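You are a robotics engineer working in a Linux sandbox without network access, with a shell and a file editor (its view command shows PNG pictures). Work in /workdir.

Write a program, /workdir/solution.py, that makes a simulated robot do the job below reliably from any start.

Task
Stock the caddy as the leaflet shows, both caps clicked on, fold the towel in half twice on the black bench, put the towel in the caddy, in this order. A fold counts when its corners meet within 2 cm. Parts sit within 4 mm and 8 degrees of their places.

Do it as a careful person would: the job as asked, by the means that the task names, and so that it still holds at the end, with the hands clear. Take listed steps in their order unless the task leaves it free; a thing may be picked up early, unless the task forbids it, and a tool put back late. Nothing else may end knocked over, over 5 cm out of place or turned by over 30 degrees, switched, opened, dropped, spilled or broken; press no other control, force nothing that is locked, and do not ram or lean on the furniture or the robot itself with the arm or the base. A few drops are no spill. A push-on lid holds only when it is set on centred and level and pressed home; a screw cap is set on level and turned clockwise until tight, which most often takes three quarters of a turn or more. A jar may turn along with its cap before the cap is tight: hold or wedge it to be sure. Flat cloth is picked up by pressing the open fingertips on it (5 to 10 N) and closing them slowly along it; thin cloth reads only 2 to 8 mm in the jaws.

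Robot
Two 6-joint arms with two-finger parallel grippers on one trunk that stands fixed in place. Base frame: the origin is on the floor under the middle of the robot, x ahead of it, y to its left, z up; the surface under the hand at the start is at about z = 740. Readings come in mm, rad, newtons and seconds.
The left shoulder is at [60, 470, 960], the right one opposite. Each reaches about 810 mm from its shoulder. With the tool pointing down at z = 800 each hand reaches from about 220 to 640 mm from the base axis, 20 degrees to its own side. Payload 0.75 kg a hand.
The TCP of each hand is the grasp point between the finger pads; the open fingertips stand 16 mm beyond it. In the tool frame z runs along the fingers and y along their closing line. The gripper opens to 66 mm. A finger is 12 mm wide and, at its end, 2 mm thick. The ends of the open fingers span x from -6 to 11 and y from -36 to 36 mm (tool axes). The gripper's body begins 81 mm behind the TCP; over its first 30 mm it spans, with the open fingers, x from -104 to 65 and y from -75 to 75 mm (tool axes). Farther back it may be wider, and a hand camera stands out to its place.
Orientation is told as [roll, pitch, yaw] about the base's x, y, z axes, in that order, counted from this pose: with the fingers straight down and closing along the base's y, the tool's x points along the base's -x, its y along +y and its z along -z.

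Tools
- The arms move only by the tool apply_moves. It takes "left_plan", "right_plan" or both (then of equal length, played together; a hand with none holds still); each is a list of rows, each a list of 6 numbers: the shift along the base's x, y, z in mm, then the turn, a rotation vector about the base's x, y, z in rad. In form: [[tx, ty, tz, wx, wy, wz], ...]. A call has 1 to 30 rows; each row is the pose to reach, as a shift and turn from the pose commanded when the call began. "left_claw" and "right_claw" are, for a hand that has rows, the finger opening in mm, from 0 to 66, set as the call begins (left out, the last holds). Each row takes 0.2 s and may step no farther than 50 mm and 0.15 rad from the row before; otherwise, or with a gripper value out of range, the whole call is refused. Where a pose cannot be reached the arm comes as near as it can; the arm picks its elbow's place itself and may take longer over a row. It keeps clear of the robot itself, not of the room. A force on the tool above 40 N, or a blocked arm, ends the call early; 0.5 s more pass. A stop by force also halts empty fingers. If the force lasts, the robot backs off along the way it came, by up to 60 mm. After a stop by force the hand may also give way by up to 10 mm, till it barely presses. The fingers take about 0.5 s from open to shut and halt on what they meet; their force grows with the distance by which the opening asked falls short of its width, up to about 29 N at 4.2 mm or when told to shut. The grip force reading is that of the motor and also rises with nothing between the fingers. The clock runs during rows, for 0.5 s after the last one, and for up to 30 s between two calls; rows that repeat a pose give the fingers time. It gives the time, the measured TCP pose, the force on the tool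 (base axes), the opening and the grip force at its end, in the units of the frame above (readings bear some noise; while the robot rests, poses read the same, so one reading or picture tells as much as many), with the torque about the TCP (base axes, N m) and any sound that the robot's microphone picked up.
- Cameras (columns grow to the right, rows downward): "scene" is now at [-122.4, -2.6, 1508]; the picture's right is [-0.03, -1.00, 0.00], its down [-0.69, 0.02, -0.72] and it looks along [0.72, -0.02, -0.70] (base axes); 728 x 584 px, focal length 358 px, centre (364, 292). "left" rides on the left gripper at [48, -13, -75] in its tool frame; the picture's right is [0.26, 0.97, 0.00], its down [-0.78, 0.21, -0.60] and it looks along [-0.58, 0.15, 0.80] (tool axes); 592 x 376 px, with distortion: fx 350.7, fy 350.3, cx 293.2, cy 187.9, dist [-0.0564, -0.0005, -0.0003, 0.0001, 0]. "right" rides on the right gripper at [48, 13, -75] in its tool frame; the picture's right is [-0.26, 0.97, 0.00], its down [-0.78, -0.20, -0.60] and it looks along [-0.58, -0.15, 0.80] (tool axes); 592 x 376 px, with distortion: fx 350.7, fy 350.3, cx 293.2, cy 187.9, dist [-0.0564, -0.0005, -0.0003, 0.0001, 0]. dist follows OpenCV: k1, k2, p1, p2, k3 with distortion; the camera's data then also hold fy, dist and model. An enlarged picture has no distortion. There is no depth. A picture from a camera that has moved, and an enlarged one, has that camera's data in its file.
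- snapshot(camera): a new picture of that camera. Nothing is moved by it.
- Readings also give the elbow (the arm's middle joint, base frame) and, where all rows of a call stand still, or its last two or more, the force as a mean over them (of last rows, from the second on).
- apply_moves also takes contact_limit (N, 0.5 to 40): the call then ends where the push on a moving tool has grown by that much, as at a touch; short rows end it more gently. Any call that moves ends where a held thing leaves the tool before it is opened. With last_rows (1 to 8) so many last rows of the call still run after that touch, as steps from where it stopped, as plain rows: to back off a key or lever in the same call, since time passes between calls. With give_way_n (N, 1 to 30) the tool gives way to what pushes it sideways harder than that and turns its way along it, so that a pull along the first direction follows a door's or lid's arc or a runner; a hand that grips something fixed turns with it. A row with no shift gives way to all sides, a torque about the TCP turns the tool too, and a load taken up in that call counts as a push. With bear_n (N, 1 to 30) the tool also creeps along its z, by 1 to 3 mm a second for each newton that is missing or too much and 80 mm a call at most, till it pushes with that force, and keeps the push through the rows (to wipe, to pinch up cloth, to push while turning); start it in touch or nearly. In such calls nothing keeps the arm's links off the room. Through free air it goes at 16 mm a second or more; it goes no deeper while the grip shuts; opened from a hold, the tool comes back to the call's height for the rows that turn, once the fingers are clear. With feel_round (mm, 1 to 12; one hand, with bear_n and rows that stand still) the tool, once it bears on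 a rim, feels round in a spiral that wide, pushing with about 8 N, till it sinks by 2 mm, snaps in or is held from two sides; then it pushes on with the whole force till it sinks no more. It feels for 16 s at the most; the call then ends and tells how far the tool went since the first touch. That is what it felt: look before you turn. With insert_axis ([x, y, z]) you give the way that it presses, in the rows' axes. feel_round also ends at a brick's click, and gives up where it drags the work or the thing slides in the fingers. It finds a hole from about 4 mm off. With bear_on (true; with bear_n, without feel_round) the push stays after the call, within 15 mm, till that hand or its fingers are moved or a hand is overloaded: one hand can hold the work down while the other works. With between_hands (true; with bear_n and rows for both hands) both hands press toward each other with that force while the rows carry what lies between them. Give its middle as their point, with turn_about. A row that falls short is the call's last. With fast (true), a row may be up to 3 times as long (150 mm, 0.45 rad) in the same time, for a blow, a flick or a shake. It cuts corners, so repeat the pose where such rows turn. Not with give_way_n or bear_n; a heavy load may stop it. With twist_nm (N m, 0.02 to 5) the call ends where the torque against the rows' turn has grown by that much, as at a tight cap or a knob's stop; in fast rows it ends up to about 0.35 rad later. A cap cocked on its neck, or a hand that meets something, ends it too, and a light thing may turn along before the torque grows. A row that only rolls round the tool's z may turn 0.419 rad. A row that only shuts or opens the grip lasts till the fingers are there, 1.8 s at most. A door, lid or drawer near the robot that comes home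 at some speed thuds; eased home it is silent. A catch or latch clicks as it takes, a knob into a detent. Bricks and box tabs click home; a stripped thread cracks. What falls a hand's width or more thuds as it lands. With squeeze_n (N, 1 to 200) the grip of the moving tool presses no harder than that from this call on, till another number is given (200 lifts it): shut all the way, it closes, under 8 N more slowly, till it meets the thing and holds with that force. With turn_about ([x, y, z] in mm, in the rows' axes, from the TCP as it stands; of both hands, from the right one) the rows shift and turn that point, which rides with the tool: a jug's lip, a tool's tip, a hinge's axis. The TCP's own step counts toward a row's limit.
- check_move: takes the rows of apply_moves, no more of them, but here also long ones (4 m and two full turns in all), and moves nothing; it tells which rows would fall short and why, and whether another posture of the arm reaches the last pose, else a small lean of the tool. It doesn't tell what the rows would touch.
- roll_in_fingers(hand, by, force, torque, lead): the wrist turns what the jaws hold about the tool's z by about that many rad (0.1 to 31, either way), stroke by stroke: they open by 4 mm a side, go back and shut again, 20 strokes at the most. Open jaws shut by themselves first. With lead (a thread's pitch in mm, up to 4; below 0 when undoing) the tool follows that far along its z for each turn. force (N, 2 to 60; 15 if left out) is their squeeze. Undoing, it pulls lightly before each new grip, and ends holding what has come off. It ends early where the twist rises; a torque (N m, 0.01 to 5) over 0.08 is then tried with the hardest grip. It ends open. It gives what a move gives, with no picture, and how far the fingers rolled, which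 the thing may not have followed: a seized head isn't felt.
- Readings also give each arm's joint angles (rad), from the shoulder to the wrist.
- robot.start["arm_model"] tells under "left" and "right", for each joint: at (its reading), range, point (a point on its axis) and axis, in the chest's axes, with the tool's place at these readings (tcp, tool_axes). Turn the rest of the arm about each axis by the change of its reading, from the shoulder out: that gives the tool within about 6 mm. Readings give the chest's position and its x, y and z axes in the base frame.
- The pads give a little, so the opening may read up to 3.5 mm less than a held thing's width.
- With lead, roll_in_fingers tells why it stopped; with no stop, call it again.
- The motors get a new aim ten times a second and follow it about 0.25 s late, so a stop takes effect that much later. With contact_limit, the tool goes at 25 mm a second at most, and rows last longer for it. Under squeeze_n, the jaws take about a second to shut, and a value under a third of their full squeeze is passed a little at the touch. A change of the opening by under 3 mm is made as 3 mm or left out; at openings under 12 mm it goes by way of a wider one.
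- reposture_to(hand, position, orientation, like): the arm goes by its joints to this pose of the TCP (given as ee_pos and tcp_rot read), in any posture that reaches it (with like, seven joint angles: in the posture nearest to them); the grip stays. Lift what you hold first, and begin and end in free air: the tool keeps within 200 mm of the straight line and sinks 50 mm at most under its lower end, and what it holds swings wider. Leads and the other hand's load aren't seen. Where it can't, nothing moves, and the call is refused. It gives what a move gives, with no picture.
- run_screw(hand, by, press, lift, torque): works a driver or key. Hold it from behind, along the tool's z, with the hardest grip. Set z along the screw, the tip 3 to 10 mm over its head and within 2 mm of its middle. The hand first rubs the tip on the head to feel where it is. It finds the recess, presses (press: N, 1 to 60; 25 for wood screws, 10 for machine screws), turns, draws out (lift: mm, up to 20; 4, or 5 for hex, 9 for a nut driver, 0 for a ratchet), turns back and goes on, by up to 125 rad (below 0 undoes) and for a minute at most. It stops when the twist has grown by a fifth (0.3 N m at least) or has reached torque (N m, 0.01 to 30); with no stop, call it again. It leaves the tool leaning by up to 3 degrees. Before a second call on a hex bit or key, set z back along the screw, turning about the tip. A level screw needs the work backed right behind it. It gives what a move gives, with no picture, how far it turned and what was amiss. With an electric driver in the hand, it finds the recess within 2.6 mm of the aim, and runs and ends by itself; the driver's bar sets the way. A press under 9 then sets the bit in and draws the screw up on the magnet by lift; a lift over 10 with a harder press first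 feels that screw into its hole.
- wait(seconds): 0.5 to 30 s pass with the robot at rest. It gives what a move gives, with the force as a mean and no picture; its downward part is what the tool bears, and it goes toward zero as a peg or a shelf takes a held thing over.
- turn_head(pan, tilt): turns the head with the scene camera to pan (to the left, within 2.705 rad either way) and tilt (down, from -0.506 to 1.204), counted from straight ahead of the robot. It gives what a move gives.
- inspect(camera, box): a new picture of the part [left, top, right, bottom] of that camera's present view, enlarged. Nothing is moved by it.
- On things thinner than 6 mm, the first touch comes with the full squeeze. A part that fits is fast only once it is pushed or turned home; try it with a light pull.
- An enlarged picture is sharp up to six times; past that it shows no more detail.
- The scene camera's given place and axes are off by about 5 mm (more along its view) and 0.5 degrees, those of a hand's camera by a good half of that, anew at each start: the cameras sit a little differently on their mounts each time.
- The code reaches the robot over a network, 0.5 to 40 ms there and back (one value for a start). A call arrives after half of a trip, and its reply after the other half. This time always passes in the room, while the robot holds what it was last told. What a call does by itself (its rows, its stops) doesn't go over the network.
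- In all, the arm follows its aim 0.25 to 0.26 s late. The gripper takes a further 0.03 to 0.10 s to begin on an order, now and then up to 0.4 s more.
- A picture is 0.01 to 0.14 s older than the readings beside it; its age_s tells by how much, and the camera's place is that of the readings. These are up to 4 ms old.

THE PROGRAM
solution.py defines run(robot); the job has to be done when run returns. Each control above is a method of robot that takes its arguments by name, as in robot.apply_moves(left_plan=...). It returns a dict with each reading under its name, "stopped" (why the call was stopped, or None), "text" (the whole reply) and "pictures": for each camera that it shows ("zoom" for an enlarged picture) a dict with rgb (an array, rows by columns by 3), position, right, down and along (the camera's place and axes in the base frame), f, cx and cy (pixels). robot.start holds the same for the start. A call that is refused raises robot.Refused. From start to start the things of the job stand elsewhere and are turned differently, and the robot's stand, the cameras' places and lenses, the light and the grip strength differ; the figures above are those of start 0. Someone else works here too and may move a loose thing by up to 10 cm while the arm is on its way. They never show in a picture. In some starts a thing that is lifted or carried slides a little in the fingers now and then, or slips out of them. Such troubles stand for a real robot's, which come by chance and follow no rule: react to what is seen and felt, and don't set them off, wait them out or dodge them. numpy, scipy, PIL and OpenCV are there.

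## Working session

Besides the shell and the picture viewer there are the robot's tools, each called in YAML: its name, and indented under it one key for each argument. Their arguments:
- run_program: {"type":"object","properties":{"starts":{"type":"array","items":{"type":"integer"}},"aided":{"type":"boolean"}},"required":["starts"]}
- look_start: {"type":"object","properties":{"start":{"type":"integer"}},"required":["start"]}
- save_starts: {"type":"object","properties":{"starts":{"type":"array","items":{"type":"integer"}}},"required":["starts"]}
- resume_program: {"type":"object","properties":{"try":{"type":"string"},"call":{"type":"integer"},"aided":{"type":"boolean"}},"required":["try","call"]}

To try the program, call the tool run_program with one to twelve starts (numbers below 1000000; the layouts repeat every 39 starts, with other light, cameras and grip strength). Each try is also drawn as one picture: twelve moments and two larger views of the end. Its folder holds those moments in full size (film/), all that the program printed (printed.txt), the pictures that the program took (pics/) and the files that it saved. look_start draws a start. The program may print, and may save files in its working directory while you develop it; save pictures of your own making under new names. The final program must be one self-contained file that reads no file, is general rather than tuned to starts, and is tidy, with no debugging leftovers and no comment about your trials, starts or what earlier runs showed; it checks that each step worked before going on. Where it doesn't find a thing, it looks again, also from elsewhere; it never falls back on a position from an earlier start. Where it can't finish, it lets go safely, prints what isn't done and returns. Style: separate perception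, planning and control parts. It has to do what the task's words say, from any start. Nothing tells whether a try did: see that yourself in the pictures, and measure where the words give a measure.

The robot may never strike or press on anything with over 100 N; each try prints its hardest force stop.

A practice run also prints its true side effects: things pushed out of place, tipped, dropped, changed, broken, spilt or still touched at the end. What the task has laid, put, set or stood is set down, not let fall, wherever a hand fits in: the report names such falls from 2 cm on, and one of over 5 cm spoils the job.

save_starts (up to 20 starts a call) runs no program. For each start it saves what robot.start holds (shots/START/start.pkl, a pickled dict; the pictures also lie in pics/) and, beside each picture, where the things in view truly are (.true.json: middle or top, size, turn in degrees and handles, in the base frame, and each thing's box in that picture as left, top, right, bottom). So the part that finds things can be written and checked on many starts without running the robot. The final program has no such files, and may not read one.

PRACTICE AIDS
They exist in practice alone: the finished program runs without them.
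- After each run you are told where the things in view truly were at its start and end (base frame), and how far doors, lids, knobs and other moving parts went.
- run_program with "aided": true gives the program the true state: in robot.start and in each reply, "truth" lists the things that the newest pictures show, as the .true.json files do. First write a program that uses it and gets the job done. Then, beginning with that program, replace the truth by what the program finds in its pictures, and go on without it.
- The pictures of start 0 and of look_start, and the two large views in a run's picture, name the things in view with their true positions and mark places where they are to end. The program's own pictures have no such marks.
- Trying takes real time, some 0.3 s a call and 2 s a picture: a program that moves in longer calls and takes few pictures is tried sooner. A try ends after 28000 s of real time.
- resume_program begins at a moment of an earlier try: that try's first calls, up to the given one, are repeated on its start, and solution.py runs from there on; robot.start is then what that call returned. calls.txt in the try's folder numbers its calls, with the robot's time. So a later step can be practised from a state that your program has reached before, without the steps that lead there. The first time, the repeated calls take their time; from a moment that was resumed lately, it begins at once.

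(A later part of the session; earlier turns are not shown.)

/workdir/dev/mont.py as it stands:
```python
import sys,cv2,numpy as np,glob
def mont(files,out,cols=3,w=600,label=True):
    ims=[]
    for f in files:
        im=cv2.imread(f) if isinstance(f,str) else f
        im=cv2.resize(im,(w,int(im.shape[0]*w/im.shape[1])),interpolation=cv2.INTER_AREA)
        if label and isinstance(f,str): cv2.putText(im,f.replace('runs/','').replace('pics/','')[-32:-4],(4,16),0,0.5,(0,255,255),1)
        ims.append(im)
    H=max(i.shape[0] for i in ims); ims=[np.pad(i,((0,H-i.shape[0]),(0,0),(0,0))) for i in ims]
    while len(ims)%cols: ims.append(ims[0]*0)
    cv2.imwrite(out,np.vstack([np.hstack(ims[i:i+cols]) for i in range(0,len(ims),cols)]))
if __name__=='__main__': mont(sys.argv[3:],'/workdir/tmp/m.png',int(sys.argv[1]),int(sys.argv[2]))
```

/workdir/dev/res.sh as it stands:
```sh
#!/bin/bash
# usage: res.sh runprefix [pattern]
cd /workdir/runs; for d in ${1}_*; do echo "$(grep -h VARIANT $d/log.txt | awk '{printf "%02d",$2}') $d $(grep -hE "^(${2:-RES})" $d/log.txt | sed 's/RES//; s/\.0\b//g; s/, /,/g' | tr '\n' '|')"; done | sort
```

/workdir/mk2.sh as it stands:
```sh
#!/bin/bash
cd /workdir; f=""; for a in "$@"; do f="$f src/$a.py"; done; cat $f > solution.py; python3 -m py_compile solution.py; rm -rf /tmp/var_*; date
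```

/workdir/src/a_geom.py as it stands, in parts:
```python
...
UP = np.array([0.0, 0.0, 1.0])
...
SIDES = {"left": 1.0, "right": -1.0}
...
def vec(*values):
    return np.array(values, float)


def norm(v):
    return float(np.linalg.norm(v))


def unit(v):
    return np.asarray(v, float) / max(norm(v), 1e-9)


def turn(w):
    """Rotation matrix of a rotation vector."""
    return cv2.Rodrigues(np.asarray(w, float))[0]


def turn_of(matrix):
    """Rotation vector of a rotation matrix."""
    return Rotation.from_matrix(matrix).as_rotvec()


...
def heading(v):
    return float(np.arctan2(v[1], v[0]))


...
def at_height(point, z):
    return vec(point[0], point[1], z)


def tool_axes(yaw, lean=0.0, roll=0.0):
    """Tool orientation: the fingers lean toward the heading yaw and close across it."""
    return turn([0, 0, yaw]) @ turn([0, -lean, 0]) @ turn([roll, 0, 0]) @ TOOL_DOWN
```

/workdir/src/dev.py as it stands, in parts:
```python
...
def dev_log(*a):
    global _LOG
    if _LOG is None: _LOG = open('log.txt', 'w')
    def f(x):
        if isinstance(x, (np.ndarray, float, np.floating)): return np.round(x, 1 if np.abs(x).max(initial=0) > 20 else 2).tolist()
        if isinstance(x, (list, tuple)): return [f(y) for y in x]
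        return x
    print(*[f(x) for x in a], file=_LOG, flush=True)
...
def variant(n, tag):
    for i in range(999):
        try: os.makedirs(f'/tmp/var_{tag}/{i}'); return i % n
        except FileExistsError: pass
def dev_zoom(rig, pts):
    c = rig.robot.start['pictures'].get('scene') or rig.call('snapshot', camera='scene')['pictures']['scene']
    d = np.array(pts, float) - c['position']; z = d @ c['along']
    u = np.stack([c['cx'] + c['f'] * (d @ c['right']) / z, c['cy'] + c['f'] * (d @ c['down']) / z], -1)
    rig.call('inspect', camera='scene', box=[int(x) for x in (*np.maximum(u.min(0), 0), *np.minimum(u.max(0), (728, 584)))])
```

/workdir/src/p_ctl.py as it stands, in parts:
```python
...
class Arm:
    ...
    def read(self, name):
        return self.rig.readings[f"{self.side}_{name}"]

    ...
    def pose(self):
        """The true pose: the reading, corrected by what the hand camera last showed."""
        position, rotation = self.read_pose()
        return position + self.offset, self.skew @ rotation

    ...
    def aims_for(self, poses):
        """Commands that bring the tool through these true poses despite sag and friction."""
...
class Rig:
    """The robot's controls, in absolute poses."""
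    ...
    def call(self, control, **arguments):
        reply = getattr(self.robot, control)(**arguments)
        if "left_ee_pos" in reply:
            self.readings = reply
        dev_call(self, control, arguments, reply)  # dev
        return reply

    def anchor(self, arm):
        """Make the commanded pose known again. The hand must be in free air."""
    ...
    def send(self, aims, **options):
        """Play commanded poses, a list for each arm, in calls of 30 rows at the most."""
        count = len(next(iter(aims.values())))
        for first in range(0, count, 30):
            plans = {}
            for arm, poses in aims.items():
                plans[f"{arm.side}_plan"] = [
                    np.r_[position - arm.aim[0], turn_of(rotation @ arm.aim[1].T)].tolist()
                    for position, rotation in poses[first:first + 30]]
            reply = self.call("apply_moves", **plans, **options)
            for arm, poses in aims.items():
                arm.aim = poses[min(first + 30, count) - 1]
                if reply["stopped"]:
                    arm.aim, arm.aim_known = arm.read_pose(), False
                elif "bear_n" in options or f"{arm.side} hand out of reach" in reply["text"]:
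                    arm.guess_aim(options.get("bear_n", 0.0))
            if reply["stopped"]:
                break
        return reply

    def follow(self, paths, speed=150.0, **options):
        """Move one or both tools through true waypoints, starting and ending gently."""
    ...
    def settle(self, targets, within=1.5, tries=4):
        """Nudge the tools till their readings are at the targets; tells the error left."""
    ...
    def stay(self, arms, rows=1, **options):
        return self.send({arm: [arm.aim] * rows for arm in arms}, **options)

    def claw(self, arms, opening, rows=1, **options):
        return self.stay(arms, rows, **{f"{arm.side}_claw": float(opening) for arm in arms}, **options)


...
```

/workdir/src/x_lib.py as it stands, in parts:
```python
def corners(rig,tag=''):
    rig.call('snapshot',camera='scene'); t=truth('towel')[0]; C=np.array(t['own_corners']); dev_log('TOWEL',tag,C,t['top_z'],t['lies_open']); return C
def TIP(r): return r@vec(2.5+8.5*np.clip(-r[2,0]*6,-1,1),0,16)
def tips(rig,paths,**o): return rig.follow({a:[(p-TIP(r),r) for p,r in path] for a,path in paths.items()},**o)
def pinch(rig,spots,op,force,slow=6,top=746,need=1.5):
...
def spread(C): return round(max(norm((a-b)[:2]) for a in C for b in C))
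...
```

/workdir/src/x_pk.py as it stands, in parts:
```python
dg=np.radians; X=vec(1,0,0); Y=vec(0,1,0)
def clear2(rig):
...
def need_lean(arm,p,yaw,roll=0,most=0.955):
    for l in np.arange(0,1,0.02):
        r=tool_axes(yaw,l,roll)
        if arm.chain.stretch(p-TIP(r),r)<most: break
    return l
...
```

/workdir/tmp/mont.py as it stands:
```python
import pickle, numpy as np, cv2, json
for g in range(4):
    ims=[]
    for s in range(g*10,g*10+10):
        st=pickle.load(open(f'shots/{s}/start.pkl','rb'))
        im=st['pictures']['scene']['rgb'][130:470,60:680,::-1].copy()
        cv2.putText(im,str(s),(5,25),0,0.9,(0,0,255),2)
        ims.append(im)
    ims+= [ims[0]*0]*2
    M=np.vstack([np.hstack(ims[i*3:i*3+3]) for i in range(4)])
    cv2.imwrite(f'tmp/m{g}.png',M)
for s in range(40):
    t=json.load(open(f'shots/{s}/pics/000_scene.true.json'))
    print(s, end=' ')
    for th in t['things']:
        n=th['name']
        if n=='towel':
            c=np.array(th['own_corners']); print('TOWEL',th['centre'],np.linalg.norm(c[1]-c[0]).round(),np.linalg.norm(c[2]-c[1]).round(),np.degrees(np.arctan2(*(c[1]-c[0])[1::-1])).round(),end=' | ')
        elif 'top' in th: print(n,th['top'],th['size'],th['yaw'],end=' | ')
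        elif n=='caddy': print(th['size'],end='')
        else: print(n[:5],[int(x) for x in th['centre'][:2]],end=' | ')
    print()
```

run_program:
  starts: [23,140,179,218,101,257,296,335,374,413]
  aided: true

```text
start 23: the program ran to its end; ended at 103 s after 60 calls; force stops 0; side effects: none; picture: runs/021_start23/film.png
truly, at the start (base frame, mm): round brush middle [291.0, 258.0, 768.0], turned -108.0 degrees; red tape roll middle [744.0, 230.0, 749.0], turned -55.0 degrees; blue tape roll middle [450.0, 245.0, 749.0], turned 56.0 degrees; waste bag roll middle [440.0, 438.0, 770.0], turned -33.0 degrees; peg cap middle [629.0, 247.0, 748.0], turned -99.0 degrees; peg cap middle [562.0, 209.0, 748.0], turned -4.0 degrees; towel middle [432.0, -39.0, 743.0], its own corners [[295.0, 180.0, 743.0], [267.0, -221.0, 743.0], [563.0, -251.0, 743.0], [590.0, 150.0, 743.0]], 100% lying open; black bench top [564.0, -30.0, 740.0], turned 0.0 degrees; caddy top [410.0, -375.0, 744.0], turned -90.0 degrees; caddy middle [448.0, -375.0, 790.0], turned -90.0 degrees
truly, at the end (base frame, mm): round brush middle [286.0, 254.0, 768.0], turned -102.0 degrees; red tape roll middle [744.0, 230.0, 749.0], turned -55.0 degrees; blue tape roll middle [405.0, 491.0, 749.0], turned 57.0 degrees; waste bag roll middle [440.0, 438.0, 770.0], turned -33.0 degrees; peg cap middle [629.0, 247.0, 748.0], turned -99.0 degrees; peg cap middle [562.0, 209.0, 748.0], turned -4.0 degrees; towel middle [432.0, -380.0, 758.0], its own corners [[343.0, -442.0, 767.0], [338.0, -431.0, 747.0], [320.0, -444.0, 747.0], [337.0, -443.0, 761.0]], 28% lying open; black bench top [564.0, -30.0, 740.0], turned 0.0 degrees; caddy top [410.0, -375.0, 744.0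], turned -90.0 degrees; caddy middle [447.0, -375.0, 790.0], turned -90.0 degrees

start 140: the program crashed; ended at 104 s after 62 calls; force stops 0; side effects: caddy towel is still touched; picture: runs/021_start140/film.png
truly, at the start (base frame, mm): round brush middle [291.0, 258.0, 768.0], turned -108.0 degrees; red tape roll middle [744.0, 230.0, 749.0], turned -55.0 degrees; blue tape roll middle [450.0, 245.0, 749.0], turned 56.0 degrees; waste bag roll middle [440.0, 438.0, 770.0], turned -33.0 degrees; peg cap middle [629.0, 247.0, 748.0], turned -99.0 degrees; peg cap middle [562.0, 209.0, 748.0], turned -4.0 degrees; towel middle [432.0, -39.0, 743.0], its own corners [[295.0, 180.0, 743.0], [267.0, -221.0, 743.0], [563.0, -251.0, 743.0], [590.0, 150.0, 743.0]], 100% lying open; black bench top [564.0, -30.0, 740.0], turned 0.0 degrees; caddy top [410.0, -375.0, 744.0], turned -90.0 degrees; caddy middle [448.0, -375.0, 790.0], turned -90.0 degrees
truly, at the end (base frame, mm): round brush middle [287.0, 254.0, 768.0], turned -107.0 degrees; red tape roll middle [744.0, 230.0, 749.0], turned -55.0 degrees; blue tape roll middle [404.0, 490.0, 749.0], turned 57.0 degrees; waste bag roll middle [440.0, 438.0, 770.0], turned -33.0 degrees; peg cap middle [629.0, 247.0, 748.0], turned -99.0 degrees; peg cap middle [562.0, 209.0, 748.0], turned -4.0 degrees; towel middle [430.0, -391.0, 760.0], its own corners [[379.0, -427.0, 792.0], [374.0, -444.0, 773.0], [364.0, -463.0, 772.0], [380.0, -444.0, 802.0]], 25% lying open; black bench top [564.0, -30.0, 740.0], turned 0.0 degrees; caddy top [410.0, -375.0, 744.0], turned -90.0 degrees; caddy middle [447.0, -375.0, 790.0], turned -90.0 degrees; leaflet middle [750.0, -371.0, 873.0], turned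 -83.0 degrees
Traceback (most recent call last):
  File "solution.py", line 502, in run
    H,n=fold2(rig,C,*F2); stow(rig,H,n,vec(410,-375,744),*ST)
                          ~~~~^^^^^^^^^^^^^^^^^^^^^^^^^^^^^^^
  File "solution.py", line 491, in stow
    rig.follow({R:[(p-X*20+8*UP,r2),(p-X*25+80*UP,r2),(vec(300,-150,1000),tool_axes(0))]},speed=120); H=corners(rig)
    ~~~~~~~~~~^^^^^^^^^^^^^^^^^^^^^^^^^^^^^^^^^^^^^^^^^^^^^^^^^^^^^^^^^^^^^^^^^^^^^^^^^^^^^^^^^^^^^^
  File "solution.py", line 294, in follow
    return self.send(split_long_steps(aims), **options)
           ~~~~~~~~~^^^^^^^^^^^^^^^^^^^^^^^^^^^^^^^^^^^
  File "solution.py", line 265, in send
    reply = self.call("apply_moves", **plans, **options)
  File "solution.py", line 237, in call
    reply = getattr(self.robot, control)(**arguments)
Refused: row 1 steps farther than a row can; nothing moved

start 179: the program ran to its end; ended at 109 s after 67 calls; force stops 0; side effects: none; picture: runs/021_start179/film.png
truly, at the start (base frame, mm): round brush middle [291.0, 258.0, 768.0], turned -108.0 degrees; red tape roll middle [744.0, 230.0, 749.0], turned -55.0 degrees; blue tape roll middle [450.0, 245.0, 749.0], turned 56.0 degrees; waste bag roll middle [440.0, 438.0, 770.0], turned -33.0 degrees; peg cap middle [629.0, 247.0, 748.0], turned -99.0 degrees; peg cap middle [562.0, 209.0, 748.0], turned -4.0 degrees; towel middle [432.0, -39.0, 743.0], its own corners [[295.0, 180.0, 743.0], [267.0, -221.0, 743.0], [563.0, -251.0, 743.0], [590.0, 150.0, 743.0]], 100% lying open; black bench top [564.0, -30.0, 740.0], turned 0.0 degrees; caddy top [410.0, -375.0, 744.0], turned -90.0 degrees; caddy middle [448.0, -375.0, 790.0], turned -90.0 degrees
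truly, at the end (base frame, mm): round brush middle [286.0, 251.0, 768.0], turned -105.0 degrees; red tape roll middle [744.0, 230.0, 749.0], turned -55.0 degrees; blue tape roll middle [492.0, 254.0, 749.0], turned 43.0 degrees; waste bag roll middle [440.0, 438.0, 770.0], turned -33.0 degrees; peg cap middle [629.0, 247.0, 748.0], turned -99.0 degrees; peg cap middle [562.0, 209.0, 748.0], turned -4.0 degrees; towel middle [459.0, -374.0, 766.0], its own corners [[538.0, -482.0, 773.0], [428.0, -378.0, 746.0], [390.0, -432.0, 755.0], [346.0, -414.0, 787.0]], 24% lying open; black bench top [564.0, -30.0, 740.0], turned 0.0 degrees; caddy top [410.0, -375.0, 744.0], turned -90.0 degrees; caddy middle [447.0, -375.0, 790.0], turned -90.0 degrees

start 218: the program ran to its end; ended at 121 s after 65 calls; force stops 0; side effects: none; picture: runs/021_start218/film.png
truly, at the start (base frame, mm): round brush middle [291.0, 258.0, 768.0], turned -108.0 degrees; red tape roll middle [744.0, 230.0, 749.0], turned -55.0 degrees; blue tape roll middle [450.0, 245.0, 749.0], turned 56.0 degrees; waste bag roll middle [440.0, 438.0, 770.0], turned -33.0 degrees; peg cap middle [629.0, 247.0, 748.0], turned -99.0 degrees; peg cap middle [562.0, 209.0, 748.0], turned -4.0 degrees; towel middle [432.0, -39.0, 743.0], its own corners [[295.0, 180.0, 743.0], [267.0, -221.0, 743.0], [563.0, -251.0, 743.0], [590.0, 150.0, 743.0]], 100% lying open; black bench top [564.0, -30.0, 740.0], turned 0.0 degrees; caddy top [410.0, -375.0, 744.0], turned -90.0 degrees; caddy middle [448.0, -375.0, 790.0], turned -90.0 degrees
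truly, at the end (base frame, mm): round brush middle [285.0, 250.0, 768.0], turned -103.0 degrees; red tape roll middle [744.0, 230.0, 749.0], turned -55.0 degrees; blue tape roll middle [403.0, 492.0, 749.0], turned 59.0 degrees; waste bag roll middle [440.0, 438.0, 770.0], turned -33.0 degrees; peg cap middle [629.0, 247.0, 748.0], turned -99.0 degrees; peg cap middle [562.0, 209.0, 748.0], turned -4.0 degrees; towel middle [419.0, -373.0, 759.0], its own corners [[349.0, -425.0, 787.0], [341.0, -424.0, 747.0], [345.0, -455.0, 759.0], [343.0, -437.0, 783.0]], 28% lying open; black bench top [564.0, -30.0, 740.0], turned 0.0 degrees; caddy top [410.0, -375.0, 744.0], turned -90.0 degrees; caddy middle [447.0, -375.0, 790.0], turned -90.0 degrees

start 101: the program ran to its end; ended at 117 s after 67 calls; force stops 0; side effects: none; picture: runs/021_start101/film.png
truly, at the start (base frame, mm): round brush middle [291.0, 258.0, 768.0], turned -108.0 degrees; red tape roll middle [744.0, 230.0, 749.0], turned -55.0 degrees; blue tape roll middle [450.0, 245.0, 749.0], turned 56.0 degrees; waste bag roll middle [440.0, 438.0, 770.0], turned -33.0 degrees; peg cap middle [629.0, 247.0, 748.0], turned -99.0 degrees; peg cap middle [562.0, 209.0, 748.0], turned -4.0 degrees; towel middle [432.0, -39.0, 743.0], its own corners [[295.0, 180.0, 743.0], [267.0, -221.0, 743.0], [563.0, -251.0, 743.0], [590.0, 150.0, 743.0]], 100% lying open; black bench top [564.0, -30.0, 740.0], turned 0.0 degrees; caddy top [410.0, -375.0, 744.0], turned -90.0 degrees
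truly, at the end (base frame, mm): round brush middle [273.0, 248.0, 768.0], turned -102.0 degrees; red tape roll middle [744.0, 230.0, 749.0], turned -55.0 degrees; blue tape roll middle [404.0, 488.0, 749.0], turned 57.0 degrees; waste bag roll middle [440.0, 438.0, 770.0], turned -33.0 degrees; peg cap middle [629.0, 247.0, 748.0], turned -99.0 degrees; peg cap middle [563.0, 209.0, 748.0], turned -4.0 degrees; towel middle [418.0, -384.0, 758.0], its own corners [[338.0, -425.0, 777.0], [339.0, -436.0, 747.0], [331.0, -445.0, 747.0], [323.0, -440.0, 773.0]], 28% lying open; black bench top [564.0, -30.0, 740.0], turned 0.0 degrees; caddy top [410.0, -375.0, 744.0], turned -90.0 degrees; caddy middle [447.0, -375.0, 790.0], turned -90.0 degrees

start 257: the program crashed; ended at 103 s after 63 calls; force stops 0; side effects: caddy towel is still touched; picture: runs/021_start257/film.png
truly, at the start (base frame, mm): round brush middle [291.0, 258.0, 768.0], turned -108.0 degrees; red tape roll middle [744.0, 230.0, 749.0], turned -55.0 degrees; blue tape roll middle [450.0, 245.0, 749.0], turned 56.0 degrees; waste bag roll middle [440.0, 438.0, 770.0], turned -33.0 degrees; peg cap middle [629.0, 247.0, 748.0], turned -99.0 degrees; peg cap middle [562.0, 209.0, 748.0], turned -4.0 degrees; towel middle [432.0, -39.0, 743.0], its own corners [[295.0, 180.0, 743.0], [267.0, -221.0, 743.0], [563.0, -251.0, 743.0], [590.0, 150.0, 743.0]], 100% lying open; black bench top [564.0, -30.0, 740.0], turned 0.0 degrees; caddy top [410.0, -375.0, 744.0], turned -90.0 degrees; caddy middle [448.0, -375.0, 790.0], turned -90.0 degrees
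truly, at the end (base frame, mm): round brush middle [283.0, 253.0, 768.0], turned -98.0 degrees; red tape roll middle [744.0, 230.0, 749.0], turned -55.0 degrees; blue tape roll middle [454.0, 222.0, 749.0], turned 57.0 degrees; waste bag roll middle [440.0, 438.0, 770.0], turned -33.0 degrees; peg cap middle [629.0, 247.0, 748.0], turned -99.0 degrees; peg cap middle [562.0, 209.0, 748.0], turned -4.0 degrees; towel middle [417.0, -374.0, 761.0], its own corners [[377.0, -435.0, 789.0], [355.0, -441.0, 757.0], [352.0, -459.0, 774.0], [370.0, -446.0, 793.0]], 24% lying open; black bench top [564.0, -30.0, 740.0], turned 0.0 degrees; caddy top [410.0, -375.0, 744.0], turned -90.0 degrees; caddy middle [447.0, -375.0, 790.0], turned -90.0 degrees; leaflet middle [750.0, -371.0, 873.0], turned -83.0 degrees
Traceback (most recent call last):
  File "solution.py", line 502, in run
    H,n=fold2(rig,C,*F2); stow(rig,H,n,vec(410,-375,744),*ST)
                          ~~~~^^^^^^^^^^^^^^^^^^^^^^^^^^^^^^^
  File "solution.py", line 491, in stow
    rig.follow({R:[(p-X*20+8*UP,r2),(p-X*25+80*UP,r2),(vec(300,-150,1000),tool_axes(0))]},speed=120); H=corners(rig)
    ~~~~~~~~~~^^^^^^^^^^^^^^^^^^^^^^^^^^^^^^^^^^^^^^^^^^^^^^^^^^^^^^^^^^^^^^^^^^^^^^^^^^^^^^^^^^^^^^
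  File "solution.py", line 294, in follow
    return self.send(split_long_steps(aims), **options)
           ~~~~~~~~~^^^^^^^^^^^^^^^^^^^^^^^^^^^^^^^^^^^
  File "solution.py", line 265, in send
    reply = self.call("apply_moves", **plans, **options)
  File "solution.py", line 237, in call
    reply = getattr(self.robot, control)(**arguments)
Refused: row 1 steps farther than a row can; nothing moved

start 296: the program crashed; ended at 103 s after 62 calls; force stops 1, the hardest at 40 N; side effects: caddy towel is still touched; picture: runs/021_start296/film.png
truly, at the start (base frame, mm): round brush middle [291.0, 258.0, 768.0], turned -108.0 degrees; red tape roll middle [744.0, 230.0, 749.0], turned -55.0 degrees; blue tape roll middle [450.0, 245.0, 749.0], turned 56.0 degrees; waste bag roll middle [440.0, 438.0, 770.0], turned -33.0 degrees; peg cap middle [629.0, 247.0, 748.0], turned -99.0 degrees; peg cap middle [562.0, 209.0, 748.0], turned -4.0 degrees; towel middle [432.0, -39.0, 743.0], its own corners [[295.0, 180.0, 743.0], [267.0, -221.0, 743.0], [563.0, -251.0, 743.0], [590.0, 150.0, 743.0]], 100% lying open; black bench top [564.0, -30.0, 740.0], turned 0.0 degrees; caddy top [410.0, -375.0, 744.0], turned -90.0 degrees; caddy middle [448.0, -375.0, 790.0], turned -90.0 degrees
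truly, at the end (base frame, mm): round brush middle [285.0, 252.0, 768.0], turned -101.0 degrees; red tape roll middle [744.0, 230.0, 749.0], turned -55.0 degrees; blue tape roll middle [401.0, 493.0, 749.0], turned 57.0 degrees; waste bag roll middle [440.0, 438.0, 770.0], turned -33.0 degrees; peg cap middle [629.0, 247.0, 748.0], turned -99.0 degrees; peg cap middle [562.0, 209.0, 748.0], turned -4.0 degrees; towel middle [415.0, -377.0, 765.0], its own corners [[363.0, -422.0, 791.0], [378.0, -429.0, 747.0], [340.0, -444.0, 772.0], [350.0, -433.0, 801.0]], 23% lying open; black bench top [564.0, -30.0, 740.0], turned 0.0 degrees; caddy top [410.0, -375.0, 744.0], turned -90.0 degrees; caddy middle [447.0, -375.0, 790.0], turned -90.0 degrees; leaflet middle [750.0, -371.0, 873.0], turned -83.0 degrees
Traceback (most recent call last):
  File "solution.py", line 502, in run
    H,n=fold2(rig,C,*F2); stow(rig,H,n,vec(410,-375,744),*ST)
                          ~~~~^^^^^^^^^^^^^^^^^^^^^^^^^^^^^^^
  File "solution.py", line 491, in stow
    rig.follow({R:[(p-X*20+8*UP,r2),(p-X*25+80*UP,r2),(vec(300,-150,1000),tool_axes(0))]},speed=120); H=corners(rig)
    ~~~~~~~~~~^^^^^^^^^^^^^^^^^^^^^^^^^^^^^^^^^^^^^^^^^^^^^^^^^^^^^^^^^^^^^^^^^^^^^^^^^^^^^^^^^^^^^^
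  File "solution.py", line 294, in follow
    return self.send(split_long_steps(aims), **options)
           ~~~~~~~~~^^^^^^^^^^^^^^^^^^^^^^^^^^^^^^^^^^^
  File "solution.py", line 265, in send
    reply = self.call("apply_moves", **plans, **options)
  File "solution.py", line 237, in call
    reply = getattr(self.robot, control)(**arguments)
Refused: row 1 steps farther than a row can; nothing moved

start 335: the program ran to its end; ended at 106 s after 65 calls; force stops 1, the hardest at 40 N; side effects: none; picture: runs/021_start335/film.png
truly, at the start (base frame, mm): round brush middle [291.0, 258.0, 768.0], turned -108.0 degrees; red tape roll middle [744.0, 230.0, 749.0], turned -55.0 degrees; blue tape roll middle [450.0, 245.0, 749.0], turned 56.0 degrees; waste bag roll middle [440.0, 438.0, 770.0], turned -33.0 degrees; peg cap middle [629.0, 247.0, 748.0], turned -99.0 degrees; peg cap middle [562.0, 209.0, 748.0], turned -4.0 degrees; towel middle [432.0, -39.0, 743.0], its own corners [[295.0, 180.0, 743.0], [267.0, -221.0, 743.0], [563.0, -251.0, 743.0], [590.0, 150.0, 743.0]], 100% lying open; black bench top [564.0, -30.0, 740.0], turned 0.0 degrees; caddy top [410.0, -375.0, 744.0], turned -90.0 degrees; caddy middle [448.0, -375.0, 790.0], turned -90.0 degrees
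truly, at the end (base frame, mm): round brush middle [289.0, 255.0, 768.0], turned -107.0 degrees; red tape roll middle [744.0, 230.0, 749.0], turned -55.0 degrees; blue tape roll middle [405.0, 488.0, 749.0], turned 57.0 degrees; waste bag roll middle [440.0, 438.0, 770.0], turned -33.0 degrees; peg cap middle [629.0, 247.0, 748.0], turned -99.0 degrees; peg cap middle [562.0, 209.0, 748.0], turned -4.0 degrees; towel middle [427.0, -379.0, 760.0], its own corners [[346.0, -451.0, 759.0], [338.0, -401.0, 747.0], [332.0, -442.0, 747.0], [328.0, -446.0, 752.0]], 27% lying open; black bench top [564.0, -30.0, 740.0], turned 0.0 degrees; caddy top [410.0, -375.0, 744.0], turned -90.0 degrees; caddy middle [447.0, -375.0, 790.0], turned -90.0 degrees

start 374: the program crashed; ended at 106 s after 62 calls; force stops 1, the hardest at 40 N; side effects: caddy towel is still touched; picture: runs/021_start374/film.png
truly, at the start (base frame, mm): round brush middle [291.0, 258.0, 768.0], turned -108.0 degrees; red tape roll middle [744.0, 230.0, 749.0], turned -55.0 degrees; blue tape roll middle [450.0, 245.0, 749.0], turned 56.0 degrees; waste bag roll middle [440.0, 438.0, 770.0], turned -33.0 degrees; peg cap middle [629.0, 247.0, 748.0], turned -99.0 degrees; peg cap middle [562.0, 209.0, 748.0], turned -4.0 degrees; towel middle [432.0, -39.0, 743.0], its own corners [[295.0, 180.0, 743.0], [267.0, -221.0, 743.0], [563.0, -251.0, 743.0], [590.0, 150.0, 743.0]], 100% lying open; black bench top [564.0, -30.0, 740.0], turned 0.0 degrees; caddy top [410.0, -375.0, 744.0], turned -90.0 degrees; caddy middle [448.0, -375.0, 790.0], turned -90.0 degrees
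truly, at the end (base frame, mm): round brush middle [276.0, 250.0, 768.0], turned -99.0 degrees; red tape roll middle [744.0, 230.0, 749.0], turned -55.0 degrees; blue tape roll middle [454.0, 217.0, 749.0], turned 57.0 degrees; waste bag roll middle [440.0, 438.0, 770.0], turned -33.0 degrees; peg cap middle [629.0, 247.0, 748.0], turned -99.0 degrees; peg cap middle [562.0, 209.0, 748.0], turned -4.0 degrees; towel middle [426.0, -380.0, 761.0], its own corners [[375.0, -426.0, 801.0], [368.0, -433.0, 768.0], [360.0, -450.0, 790.0], [363.0, -420.0, 803.0]], 23% lying open; black bench top [564.0, -30.0, 740.0], turned 0.0 degrees; caddy top [410.0, -375.0, 744.0], turned -90.0 degrees; caddy middle [447.0, -375.0, 790.0], turned -90.0 degrees; leaflet middle [750.0, -371.0, 873.0], turned -83.0 degrees
Traceback (most recent call last):
  File "solution.py", line 502, in run
    H,n=fold2(rig,C,*F2); stow(rig,H,n,vec(410,-375,744),*ST)
                          ~~~~^^^^^^^^^^^^^^^^^^^^^^^^^^^^^^^
  File "solution.py", line 491, in stow
    rig.follow({R:[(p-X*20+8*UP,r2),(p-X*25+80*UP,r2),(vec(300,-150,1000),tool_axes(0))]},speed=120); H=corners(rig)
    ~~~~~~~~~~^^^^^^^^^^^^^^^^^^^^^^^^^^^^^^^^^^^^^^^^^^^^^^^^^^^^^^^^^^^^^^^^^^^^^^^^^^^^^^^^^^^^^^
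  File "solution.py", line 294, in follow
    return self.send(split_long_steps(aims), **options)
           ~~~~~~~~~^^^^^^^^^^^^^^^^^^^^^^^^^^^^^^^^^^^
  File "solution.py", line 265, in send
    reply = self.call("apply_moves", **plans, **options)
  File "solution.py", line 237, in call
    reply = getattr(self.robot, control)(**arguments)
Refused: row 1 steps farther than a row can; nothing moved

start 413: the program crashed; ended at 101 s after 64 calls; force stops 0; side effects: caddy towel is still touched; picture: runs/021_start413/film.png
truly, at the start (base frame, mm): round brush middle [291.0, 258.0, 768.0], turned -108.0 degrees; red tape roll middle [744.0, 230.0, 749.0], turned -55.0 degrees; blue tape roll middle [450.0, 245.0, 749.0], turned 56.0 degrees; waste bag roll middle [440.0, 438.0, 770.0], turned -33.0 degrees; peg cap middle [629.0, 247.0, 748.0], turned -99.0 degrees; peg cap middle [562.0, 209.0, 748.0], turned -4.0 degrees; towel middle [432.0, -39.0, 743.0], its own corners [[295.0, 180.0, 743.0], [267.0, -221.0, 743.0], [563.0, -251.0, 743.0], [590.0, 150.0, 743.0]], 100% lying open; black bench top [564.0, -30.0, 740.0], turned 0.0 degrees; caddy top [410.0, -375.0, 744.0], turned -90.0 degrees; caddy middle [448.0, -375.0, 790.0], turned -90.0 degrees
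truly, at the end (base frame, mm): round brush middle [286.0, 250.0, 768.0], turned -105.0 degrees; red tape roll middle [744.0, 230.0, 749.0], turned -55.0 degrees; blue tape roll middle [401.0, 493.0, 749.0], turned 57.0 degrees; waste bag roll middle [440.0, 438.0, 770.0], turned -33.0 degrees; peg cap middle [629.0, 247.0, 748.0], turned -99.0 degrees; peg cap middle [562.0, 209.0, 748.0], turned -4.0 degrees; towel middle [432.0, -365.0, 763.0], its own corners [[357.0, -419.0, 783.0], [432.0, -418.0, 747.0], [339.0, -425.0, 758.0], [346.0, -437.0, 786.0]], 25% lying open; black bench top [564.0, -30.0, 740.0], turned 0.0 degrees; caddy top [410.0, -375.0, 744.0], turned -90.0 degrees; caddy middle [447.0, -375.0, 790.0], turned -90.0 degrees; leaflet middle [750.0, -371.0, 873.0], turned -83.0 degrees
Traceback (most recent call last):
  File "solution.py", line 502, in run
    H,n=fold2(rig,C,*F2); stow(rig,H,n,vec(410,-375,744),*ST)
                          ~~~~^^^^^^^^^^^^^^^^^^^^^^^^^^^^^^^
  File "solution.py", line 491, in stow
    rig.follow({R:[(p-X*20+8*UP,r2),(p-X*25+80*UP,r2),(vec(300,-150,1000),tool_axes(0))]},speed=120); H=corners(rig)
    ~~~~~~~~~~^^^^^^^^^^^^^^^^^^^^^^^^^^^^^^^^^^^^^^^^^^^^^^^^^^^^^^^^^^^^^^^^^^^^^^^^^^^^^^^^^^^^^^
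  File "solution.py", line 294, in follow
    return self.send(split_long_steps(aims), **options)
           ~~~~~~~~~^^^^^^^^^^^^^^^^^^^^^^^^^^^^^^^^^^^
  File "solution.py", line 265, in send
    reply = self.call("apply_moves", **plans, **options)
  File "solution.py", line 237, in call
    reply = getattr(self.robot, control)(**arguments)
Refused: row 1 steps farther than a row can; nothing moved
```

```bash
cd /workdir; dev/res.sh 021 | sed 's/| pinch[^|]*|/|/'; cd runs; python3 ../dev/mont.py 5 330 $(for s in $(../dev/res.sh 021 | cut -d' ' -f2); do ls $s/p/*zoom.png | tail -1; done)
```

```text
00 021_start179  [25,20,12,0,40] [60,46,45,6,10,1,20] [55,66,54,15,20,1,15,200]| F1a [3,-8] [10,-9]| F1 [4,-7] [10,-9] at [481,-69]| g [1,-6,18] [-2,-16,-13] op 2.6| F2 238 [[81,218],[9,-9],[2,23]] mv [3,3]| g [2,3,5] [15,25,-6] op 7.8| hang 7 [-174,-243,-54,21]| tray 204 [[128,-107,29],[18,-3,2],[-20,-57,11],[-64,-39,43]]|
01 021_start23  [25,10,6,20,40] [60,46,45,12,8,1,20] [55,66,54,15,10,1,15,200]| F1a [8,-13] [14,-12]| F1 [8,-14] [14,-12] at [473,-70]| g [-1,-0,1] [-0,-20,-2] op 8| F2 24 [[-2,6],[14,-12],[5,-3]] mv [7,3]| g [0,-0,0] [7,21,-1] op 12.6| hang 11.2 [28,-21,-17,29]| tray 23 [[-67,-67,23],[-72,-56,3],[-90,-69,3],[-73,-68,17]]|
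02 021_start140  [25,0,8,20,5] [50,38,45,12,8,1,20] [35,66,54,15,10,1,25,200]| F1a [9,-12] [15,-11]| F1 [8,-12] [14,-12] at [482,-68]| g [1,-0,2] [1,-16,-1] op 6.7| F2 41 [[1,26],[13,-13],[16,10]] mv [-9,-28]| g [-1,-0,-0] [5,28,1] op 9.1| hang 8.4 [5,-6,-11,14]|
03 021_start101  [25,20,6,30,25] [60,46,45,6,10,1,20] [55,66,50,25,10,1,25,200]| F1a [4,-11] [17,-10]| F1 [4,-11] [17,-9] at [479,-71]| g [-0,0,1] [3,-18,1] op 7| F2 25 [[-4,3],[18,-9],[4,-11]] mv [4,1]| g [-0,-2,-0] [7,21,-6] op 14.7| hang 8.6 [12,-31,-40,8]| tray 21 [[-72,-50,33],[-71,-61,3],[-79,-70,3],[-87,-65,29]]|
04 021_start218  [25,20,12,0,40] [60,46,45,12,8,1,20] [55,56,44,18,10,1,25,200]| F1a [10,-12] [10,-9]| F1 [11,-11] [10,-8] at [482,-70]| g [2,0,1] [1,-17,-1] op 7.2| F2 30 [[-3,18],[9,-9],[4,7]] mv [-1,-7]| g [1,-1,-0] [3,20,-2] op 10.6| hang 8.4 [6,-40,-6,4]| tray 31 [[-61,-50,43],[-69,-49,3],[-65,-80,15],[-67,-62,39]]|
05 021_start257  [25,10,6,20,40] [50,38,45,12,8,1,20] [55,66,54,12,6,1,25,10]| F1a [7,-10] [15,-16]| F1 [7,-9] [15,-16] at [475,-65]| g [-0,-1,2] [1,-16,-0] op 5.9| F2 25 [[3,7],[15,-15],[7,-5]] mv [5,-6]| g [1,-0,0] [1,23,-2] op 18.4| hang 13.4 [19,-24,-20,17]|
06 021_start335  [25,0,8,20,5] [60,46,45,6,10,1,20] [55,66,54,15,12,0,15,10]| F1a [4,-10] [6,-8]| F1 [5,-10] [5,-7] at [491,-71]| g [1,-2,1] [3,-18,1] op 8| F2 17 [[0,2],[6,-7],[3,-15]] mv [2,7]| g [-1,-2,-0] [8,15,-2] op 15.2| hang 9.8 [19,-18,-6,28]| tray 51 [[-64,-76,15],[-72,-26,3],[-78,-67,3],[-82,-71,8]]|
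07 021_start374  [25,20,6,30,25] [60,46,45,12,8,1,20] [35,66,54,15,12,1.6,25,10]| F1a [3,-11] [15,-14]| F1 [3,-10] [15,-15] at [478,-65]| g [1,1,2] [0,-22,-1] op 7.1| F2 27 [[1,11],[14,-13],[1,-1]] mv [3,-5]| g [-1,-1,0] [8,22,-4] op 17.4| hang 10.5 [10,-16,-12,16]|
08 021_start413  [25,20,12,0,40] [50,38,45,12,8,1,20] [55,66,46,20,12,1,40,200]| F1a [5,-11] [8,-9]| F1 [5,-11] [6,-10] at [485,-69]| g [-2,1,1] [4,-12,-1] op 8.3| F2 24 [[-8,10],[6,-10],[1,-8]] mv [4,11]| g [-1,-2,-0] [2,22,-5] op 9| hang 7 [10,-210,2,14]|
09 021_start296  [25,10,6,20,40] [60,46,45,6,10,1,20] [40,50,38,22,12,1,30,10]| F1a [5,-11] [14,-14]| F1 [5,-10] [13,-14] at [476,-66]| g [1,-1,1] [3,-17,1] op 8.2| F2 20 [[2,2],[15,-13],[7,-15]] mv [4,6]| g [-2,0,-0] [5,16,-4] op 11| hang 8.2 [9,-193,-32,16]|
```

View /workdir/tmp/m.png

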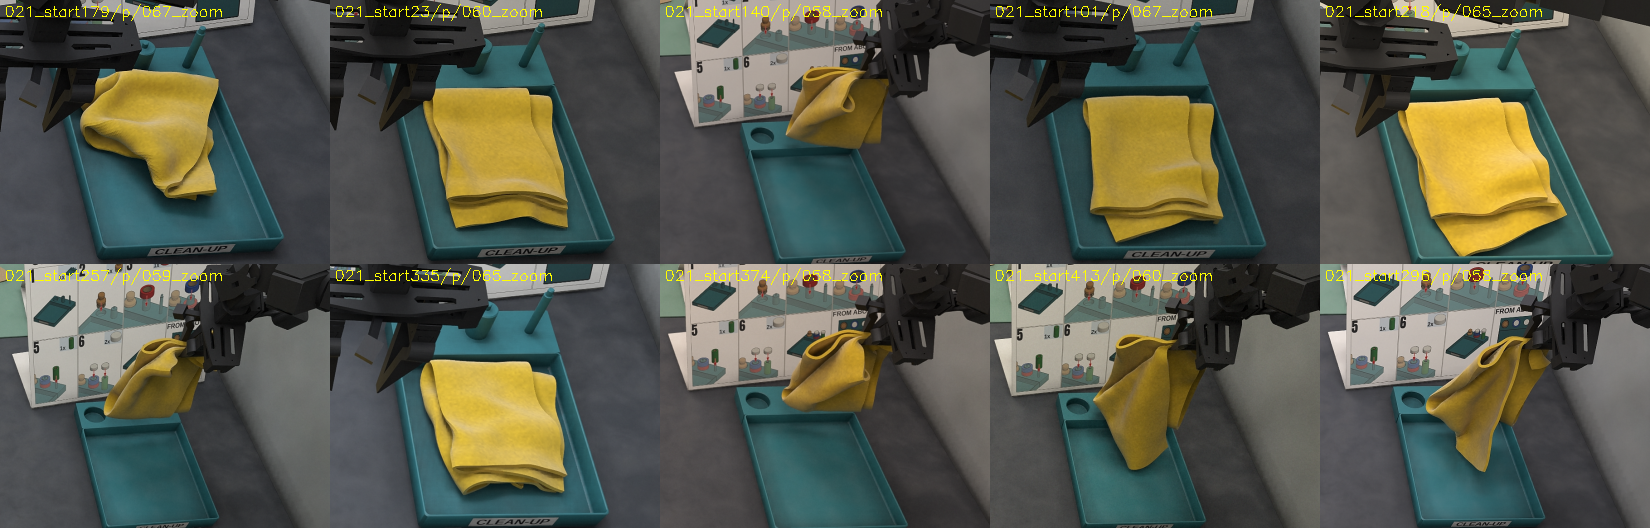

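```bash
cd /workdir/runs; for s in 296 335 140; do sed -n '/RES F2/,$p' 021_start$s/log.txt | grep -v TOWEL | sed 's/\.0\b//g; s/, /,/g; s/insert_axis.: .0,0,-1.//' | cut -c1-260 | tail -$([ $s = 296 ] && echo 18 || echo 6); echo; done
```

```text
 # 44 77.3 apply R [450,-62.4,791] F [6.9,4.3,-2.3] op 49.9  
settled 4 [1.69]
 # 45 78.4 apply R [446.5,-62.6,763.9] F [-0.2,0.2,4.6] op 50  
 # 46 79.7 apply R [446.7,-62.4,763.9] F [-5.3,-7.2,17.2] op 50.3 {'bear_n': 12,'} 
 # 47 80.5 apply R [447.1,-62.6,762.6] F [-2.1,-3.4,1.1] op 43.3 {'bear_n': 12,','right_claw': 43} ['stopped in row 1 (right hand): the force on the tool passed its limit at 40 N (the readings are from after the stop); the commanded pose is now the measured on
 # 48 81.8 apply R [447.1,-58.3,763.4] F [-0.7,1,0.9] op 36.3 {'bear_n': 12,','right_claw': 36} 
 # 49 83 apply R [448.6,-52.9,764.4] F [-1,1.1,2.3] op 29.4 {'bear_n': 12,','right_claw': 29} 
 # 50 84.2 apply R [449.4,-49.5,762.6] F [-2.3,-1.3,6] op 20.1 {'bear_n': 12,','right_claw': 22} 
 # 51 85.9 apply R [451.9,-46,760.1] F [-6.3,-5.6,15.3] op 11 {'right_claw': 0,'bear_n': 12,','squeeze_n': 10} 
RES g [-2,0,-0] [5,16,-4] op 11
 # 53 87.5 apply R [447.2,-42.3,784.2] F [0.1,0.2,-6.1] op 8.5  
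 # 54 88.2 repos R [453.1,-36,794.5] F [0.2,0.9,-4.8] op 8.5 {'hand': 'right'} 
 # 55 94.8 apply R [470.6,-408.8,991.8] F [-2.5,0,-5.3] op 8.2  
 # 56 95.5 apply R [470.7,-408.9,992] F [-1.4,0.1,-4.4] op 8.2  
RES hang 8.2 [9,-193,-32,16]
 # 59 101.1 apply R [358,-408,778.4] F [8,0.9,11.7] op 8.9  
 # 60 102.5 apply R [358.3,-408.5,778.5] F [-1.1,-1.4,-0.4] op 39.8 {'right_claw': 40} ["right hand out of reach,approached as far as the arm can: row 1 (row 1: the arm can't take that pose from this posture; short by 0 mm and 0.052 rad)"]
 # 61 103.3 apply R [355.3,-408,777.8] F [4.9,1,6] op 39.9  ['right hand out of reach,approached as far as the arm can: row 1 (row 1: joint 6 at its end (1 is at the shoulder); short by 8 mm and 0.017 rad)']

 # 58 95.2 apply R [492.5,-393.6,992.1] F [6.4,1.6,-1.9] op 9.8  
RES hang 9.8 [19,-18,-6,28]
 # 61 99.5 apply R [374.4,-394.2,778.1] F [3.8,-0.6,6] op 10.2  
 # 62 100.6 apply R [369,-394.8,775.3] F [1.4,-1.6,3.1] op 40.2 {'right_claw': 40} 
 # 63 105.9 apply R [300.1,-149.7,1000.9] F [-4.4,-6.7,-2.4] op 40.2  
RES tray 51 [[-64,-76,15],[-72,-26,3],[-78,-67,3],[-82,-71,8]]

 # 55 95.2 apply R [487.6,-413.7,992] F [-3.4,-1.3,-3.4] op 8.4  
 # 56 96 apply R [487.7,-413.7,992.2] F [-2.3,-0.6,-4.1] op 8.4  
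RES hang 8.4 [5,-6,-11,14]
 # 59 101.2 apply R [376.3,-412.9,780.2] F [10.3,0.9,14] op 8.6  
 # 60 103 apply R [378.1,-411.8,781.2] F [0.5,0.7,1.4] op 40.5 {'right_claw': 40} ["right hand out of reach,approached as far as the arm can: row 1 (row 1: the arm can't take that pose from this posture; short by 0 mm and 0.087 rad)"]
 # 61 103.8 apply R [374.5,-412.9,780.1] F [5.9,1.4,8.6] op 40.5  ['right hand out of reach,approached as far as the arm can: row 1 (row 1: joint 6 at its end (1 is at the shoulder); short by 12 mm and 0.017 rad)']
```

```bash
cd /workdir
python3 - <<'E'
s=open('src/p_ctl.py').read()
s=s.replace('''            if reply["stopped"]:
                break
        return reply''','''            if reply["stopped"] or not all(arm.aim is poses[min(first + 30, count) - 1] for arm, poses in aims.items()):
                break
        return reply''')
open('src/p_ctl.py','w').write(s)
E
cat > src/x_c.py <<'E'
DOWN=[0,0,-1]
def flap_grip(rig,arm,edge,inward,op,reach,rho,force,sweep,slow=6,rows=8,pics=False):
    y=heading(inward)-np.pi/2
    if np.cos(y-heading(edge-arm.chain.shoulder))<0: y+=np.pi
    r=turn(np.cross(inward,UP)*dg(rho))@tool_axes(y); half=r[:,1]*np.sign(r[:,1]@inward)*op/2
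    outer=at_height(edge+inward*(reach-op*np.cos(dg(rho))),740); G=outer+half-TIP(r)
    rig.follow({arm:[(G+70*UP,r),(G+26*UP,r)]},**{arm.side+'_claw':op},speed=240); rig.settle({arm:(G+26*UP,r)},2,2)
    rig.follow({arm:[(G,r)]},speed=60); rig.stay([arm],4,bear_n=force,insert_axis=DOWN); T=arm.pose()[0]
    p,q=arm.aim; rig.send({arm:[(p+inward*sweep*min(1,k/rows),q) for k in range(1,9)]},bear_n=force,insert_axis=DOWN,squeeze_n=slow,**{arm.side+'_claw':0}); o=arm.opening
    rig.claw([arm],0,2,squeeze_n=200,bear_n=force,insert_axis=DOWN); P=arm.pose()[0]
    if pics: rig.call('snapshot',camera=arm.side)
    dev_log('RES g',(T-G).round(),(P-T).round(),'op',o,arm.opening)
    return r
def fold1(rig,y0,t0,t1,slide,force,top=12,xc=370):
    A=list(rig.arms.values()); L,R=rig.left,rig.right; sg={L:1,R:-1}
    rig.follow({a:[(vec(380,SIDES[a.side]*300,930),tool_axes(0))] for a in A},speed=240)
    C=corners(rig); mid={L:(C[0]+C[3])/2,R:(C[1]+C[2])/2}; n=unit(mid[L]-mid[R]); yaw=heading(n)-np.pi/2
    S={a:(mid[a]-sg[a]*n*16,tool_axes(yaw-sg[a]*np.pi/2)) for a in A}
    if not pinch(rig,S,54,9): return
    w=norm(S[L][0]-S[R][0])/2; paths={}
    for a in A:
        e=vec(xc,y0+sg[a]*w,0); r=turn([0,-dg(t0),0])@tool_axes(-sg[a]*np.pi/2); P=[(at_height(S[a][0],900),S[a][1])]
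        for t in np.linspace(0,1,12): P.append((at_height(e+X*155*(1-t),740+top+145*(1-t)**1.25),turn([0,-dg(t1)*t,0])@r))
        paths[a]=P
    tips(rig,{a:P[:2] for a,P in paths.items()},speed=120); tips(rig,{a:P[2:] for a,P in paths.items()},speed=80)
    rig.claw(A,24,2); O={a:tool_axes(-sg[a]*np.pi/2) for a in A}; G={a:vec(xc+65,y0+sg[a]*(w-25),752+16) for a in A}
    rig.follow({a:[(a.pose()[0]-X*20,a.pose()[1]),(a.pose()[0]-X*25+45*UP,a.pose()[1]),(G[a]+30*UP,O[a]),(G[a]+4*UP,O[a])] for a in A},speed=120)
    C=corners(rig); dev_log('RES F1a',(C[3]-C[0])[:2],(C[2]-C[1])[:2])
    rig.stay(A,6,bear_n=force,insert_axis=DOWN); T={a:a.pose()[0] for a in A}; goal={L:slide-3,R:slide+2}
    for i in range(3):
        rest={a:goal[a]-(T[a]-a.pose()[0])[0] for a in A}
        if max(rest.values())<1.5: break
        rig.send({a:a.aims_for([(a.pose()[0]-X*max(rest[a],0)*k/3,a.pose()[1]) for k in (1,2,3)]) for a in A},bear_n=force,insert_axis=DOWN)
    dev_log('RES sl',i,[(a.pose()[0]-T[a]).round() for a in A],[T[a][2] for a in A])
    rig.follow({a:[(a.pose()[0]+50*UP,O[a])] for a in A},speed=120)
    for a in A: rig.anchor(a)
    rig.follow({a:[(vec(380,SIDES[a.side]*380,930),tool_axes(0))] for a in A},speed=240)
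    D=corners(rig); dev_zoom(rig,[[300,y0+240,740],[300,y0-240,740],[540,y0+240,760],[540,y0-240,760]])
    dev_log('RES F1',(D[3]-D[0])[:2],(D[2]-D[1])[:2],'mv',(D-C)[:2,0]); return D
def fold2(rig,C,sweep,back,op=60,reach=46,inset=45,rho=6,force=10,rise=80,end=12):
    L=rig.left; n=unit(C[0]+C[3]-C[1]-C[2]); d=np.cross(UP,n); y=heading(n)-np.pi/2
    e=(C[0]+C[3])/2+d*inset; t=(C[1]+C[2])/2+d*inset
    r=flap_grip(rig,L,e,-n,op,reach,rho,force,sweep)
    p=L.pose()[0]+TIP(r); rig.follow({L:[(L.pose()[0]+25*UP-8*n,r)]},speed=60); rig.anchor(L)
    E=at_height(t+n*(reach+back),758+end); P=[]; lean=need_lean(L,E,y); r2=tool_axes(y,lean)
    for s in np.linspace(.07,1,20):
        q=p+(E-p)*s; q[2]=np.interp(s,[0,.2,.5,.88,1],[p[2],750+rise,750+rise,758+end+4,758+end]); P.append((q,turn(s*turn_of(r2@r.T))@r))
    tips(rig,{L:P},speed=100); rig.claw([L],30,2)
    p,r=L.pose(); rig.follow({L:[(p-n*30,r),(p-n*30+60*UP,r),(vec(330,420,980),tool_axes(0))]},speed=120)
    H=corners(rig); m=H.mean(0); dev_zoom(rig,[m+[-190,240,-20],m+[-190,-40,-20],m+[40,240,20],m+[40,-40,20]])
    dev_log('RES F2',spread(H),(H-H[1])[[0,2,3],:2],'mv',(H[1]-C[1])[:2]); return H,n
def stow(rig,H,n,c,inset,reach,rho,force,sweep,low,op2,brush):
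    R=rig.right; d=np.cross(UP,n); K=at_height(H.mean(0),740); K=K+n*min((H-K)@n)*.6
    r=flap_grip(rig,R,K+d*inset,n,66,reach,rho,force,sweep,pics=True); p=R.pose()[0]+TIP(r)
    tips(rig,{R:[(p+n*10+40*UP,r)]},speed=60); rig.anchor(R)
    r2=tool_axes(-np.pi/2); E=c+[-108+reach,inset-70,low]
    P=[(E+X*140*(1-t)+UP*165*(1-t)**1.25,r2) for t in np.linspace(0,1,12)]
    tips(rig,{R:[(p+n*45+120*UP,r),(p+n*50+220*UP-X*30,r),(P[0][0]+55*UP-X*10,r2)]},speed=110)
    Q=corners(rig); dev_log('RES hang',R.opening,(Q[:,2]-R.pose()[0][2]).round()); dev_zoom(rig,[c+[-120,150,0],c+[-120,-150,0],c+[200,150,300],c+[200,-150,300]])
    tips(rig,{R:P},speed=80); rig.claw([R],op2,2); p=R.pose()[0]
    rig.follow({R:[(at_height(p,c[2]+16+brush),r2),(at_height(p-X*45,c[2]+16+brush),r2),(p-X*45+80*UP,r2),(vec(300,-100,1000),tool_axes(0))]},speed=100); H=corners(rig)
    dev_log('RES tray',spread(H),(H[1]-c).round(),(H-H[1])[[0,2,3]].round()); dev_zoom(rig,[c+[-130,130,0],c+[-130,-130,0],c+[200,130,100],c+[200,-130,100]])
def run(robot):
  try:
    rig=Rig(robot); v=variant(12,'f'); dev_log('VARIANT',v)
    for a in rig.arms.values(): rig.anchor(a)
    F1=[(25,20,9,2),(25,10,9,4),(25,20,12,4),(25,0,12,2)][v%4]
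    F2=[(20,20),(12,20)][v//4]
    ST=[(55,54,15,12,22,14,40,28),(55,54,12,12,22,14,40,34),(40,54,15,12,22,14,24,28),(40,54,12,8,22,22,40,28),(55,58,15,12,10,22,24,34),(55,54,15,16,30,14,56,28),(25,54,15,12,22,22,40,34),(70,54,15,12,22,14,40,28)][v]
    dev_log('RES',F1,F2,ST)
    clear2(rig); clear2(rig); C=fold1(rig,125,*F1)
    if C is None: return
    H,n=fold2(rig,C,*F2); stow(rig,H,n,vec(410,-375,744),*ST)
  except Exception:
    import traceback; dev_log('RES ERR',traceback.format_exc()[-600:])
E
./mk2.sh a_geom dev k_kin p_ctl x_lib x_pk x_c
```

```text
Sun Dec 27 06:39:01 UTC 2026
```

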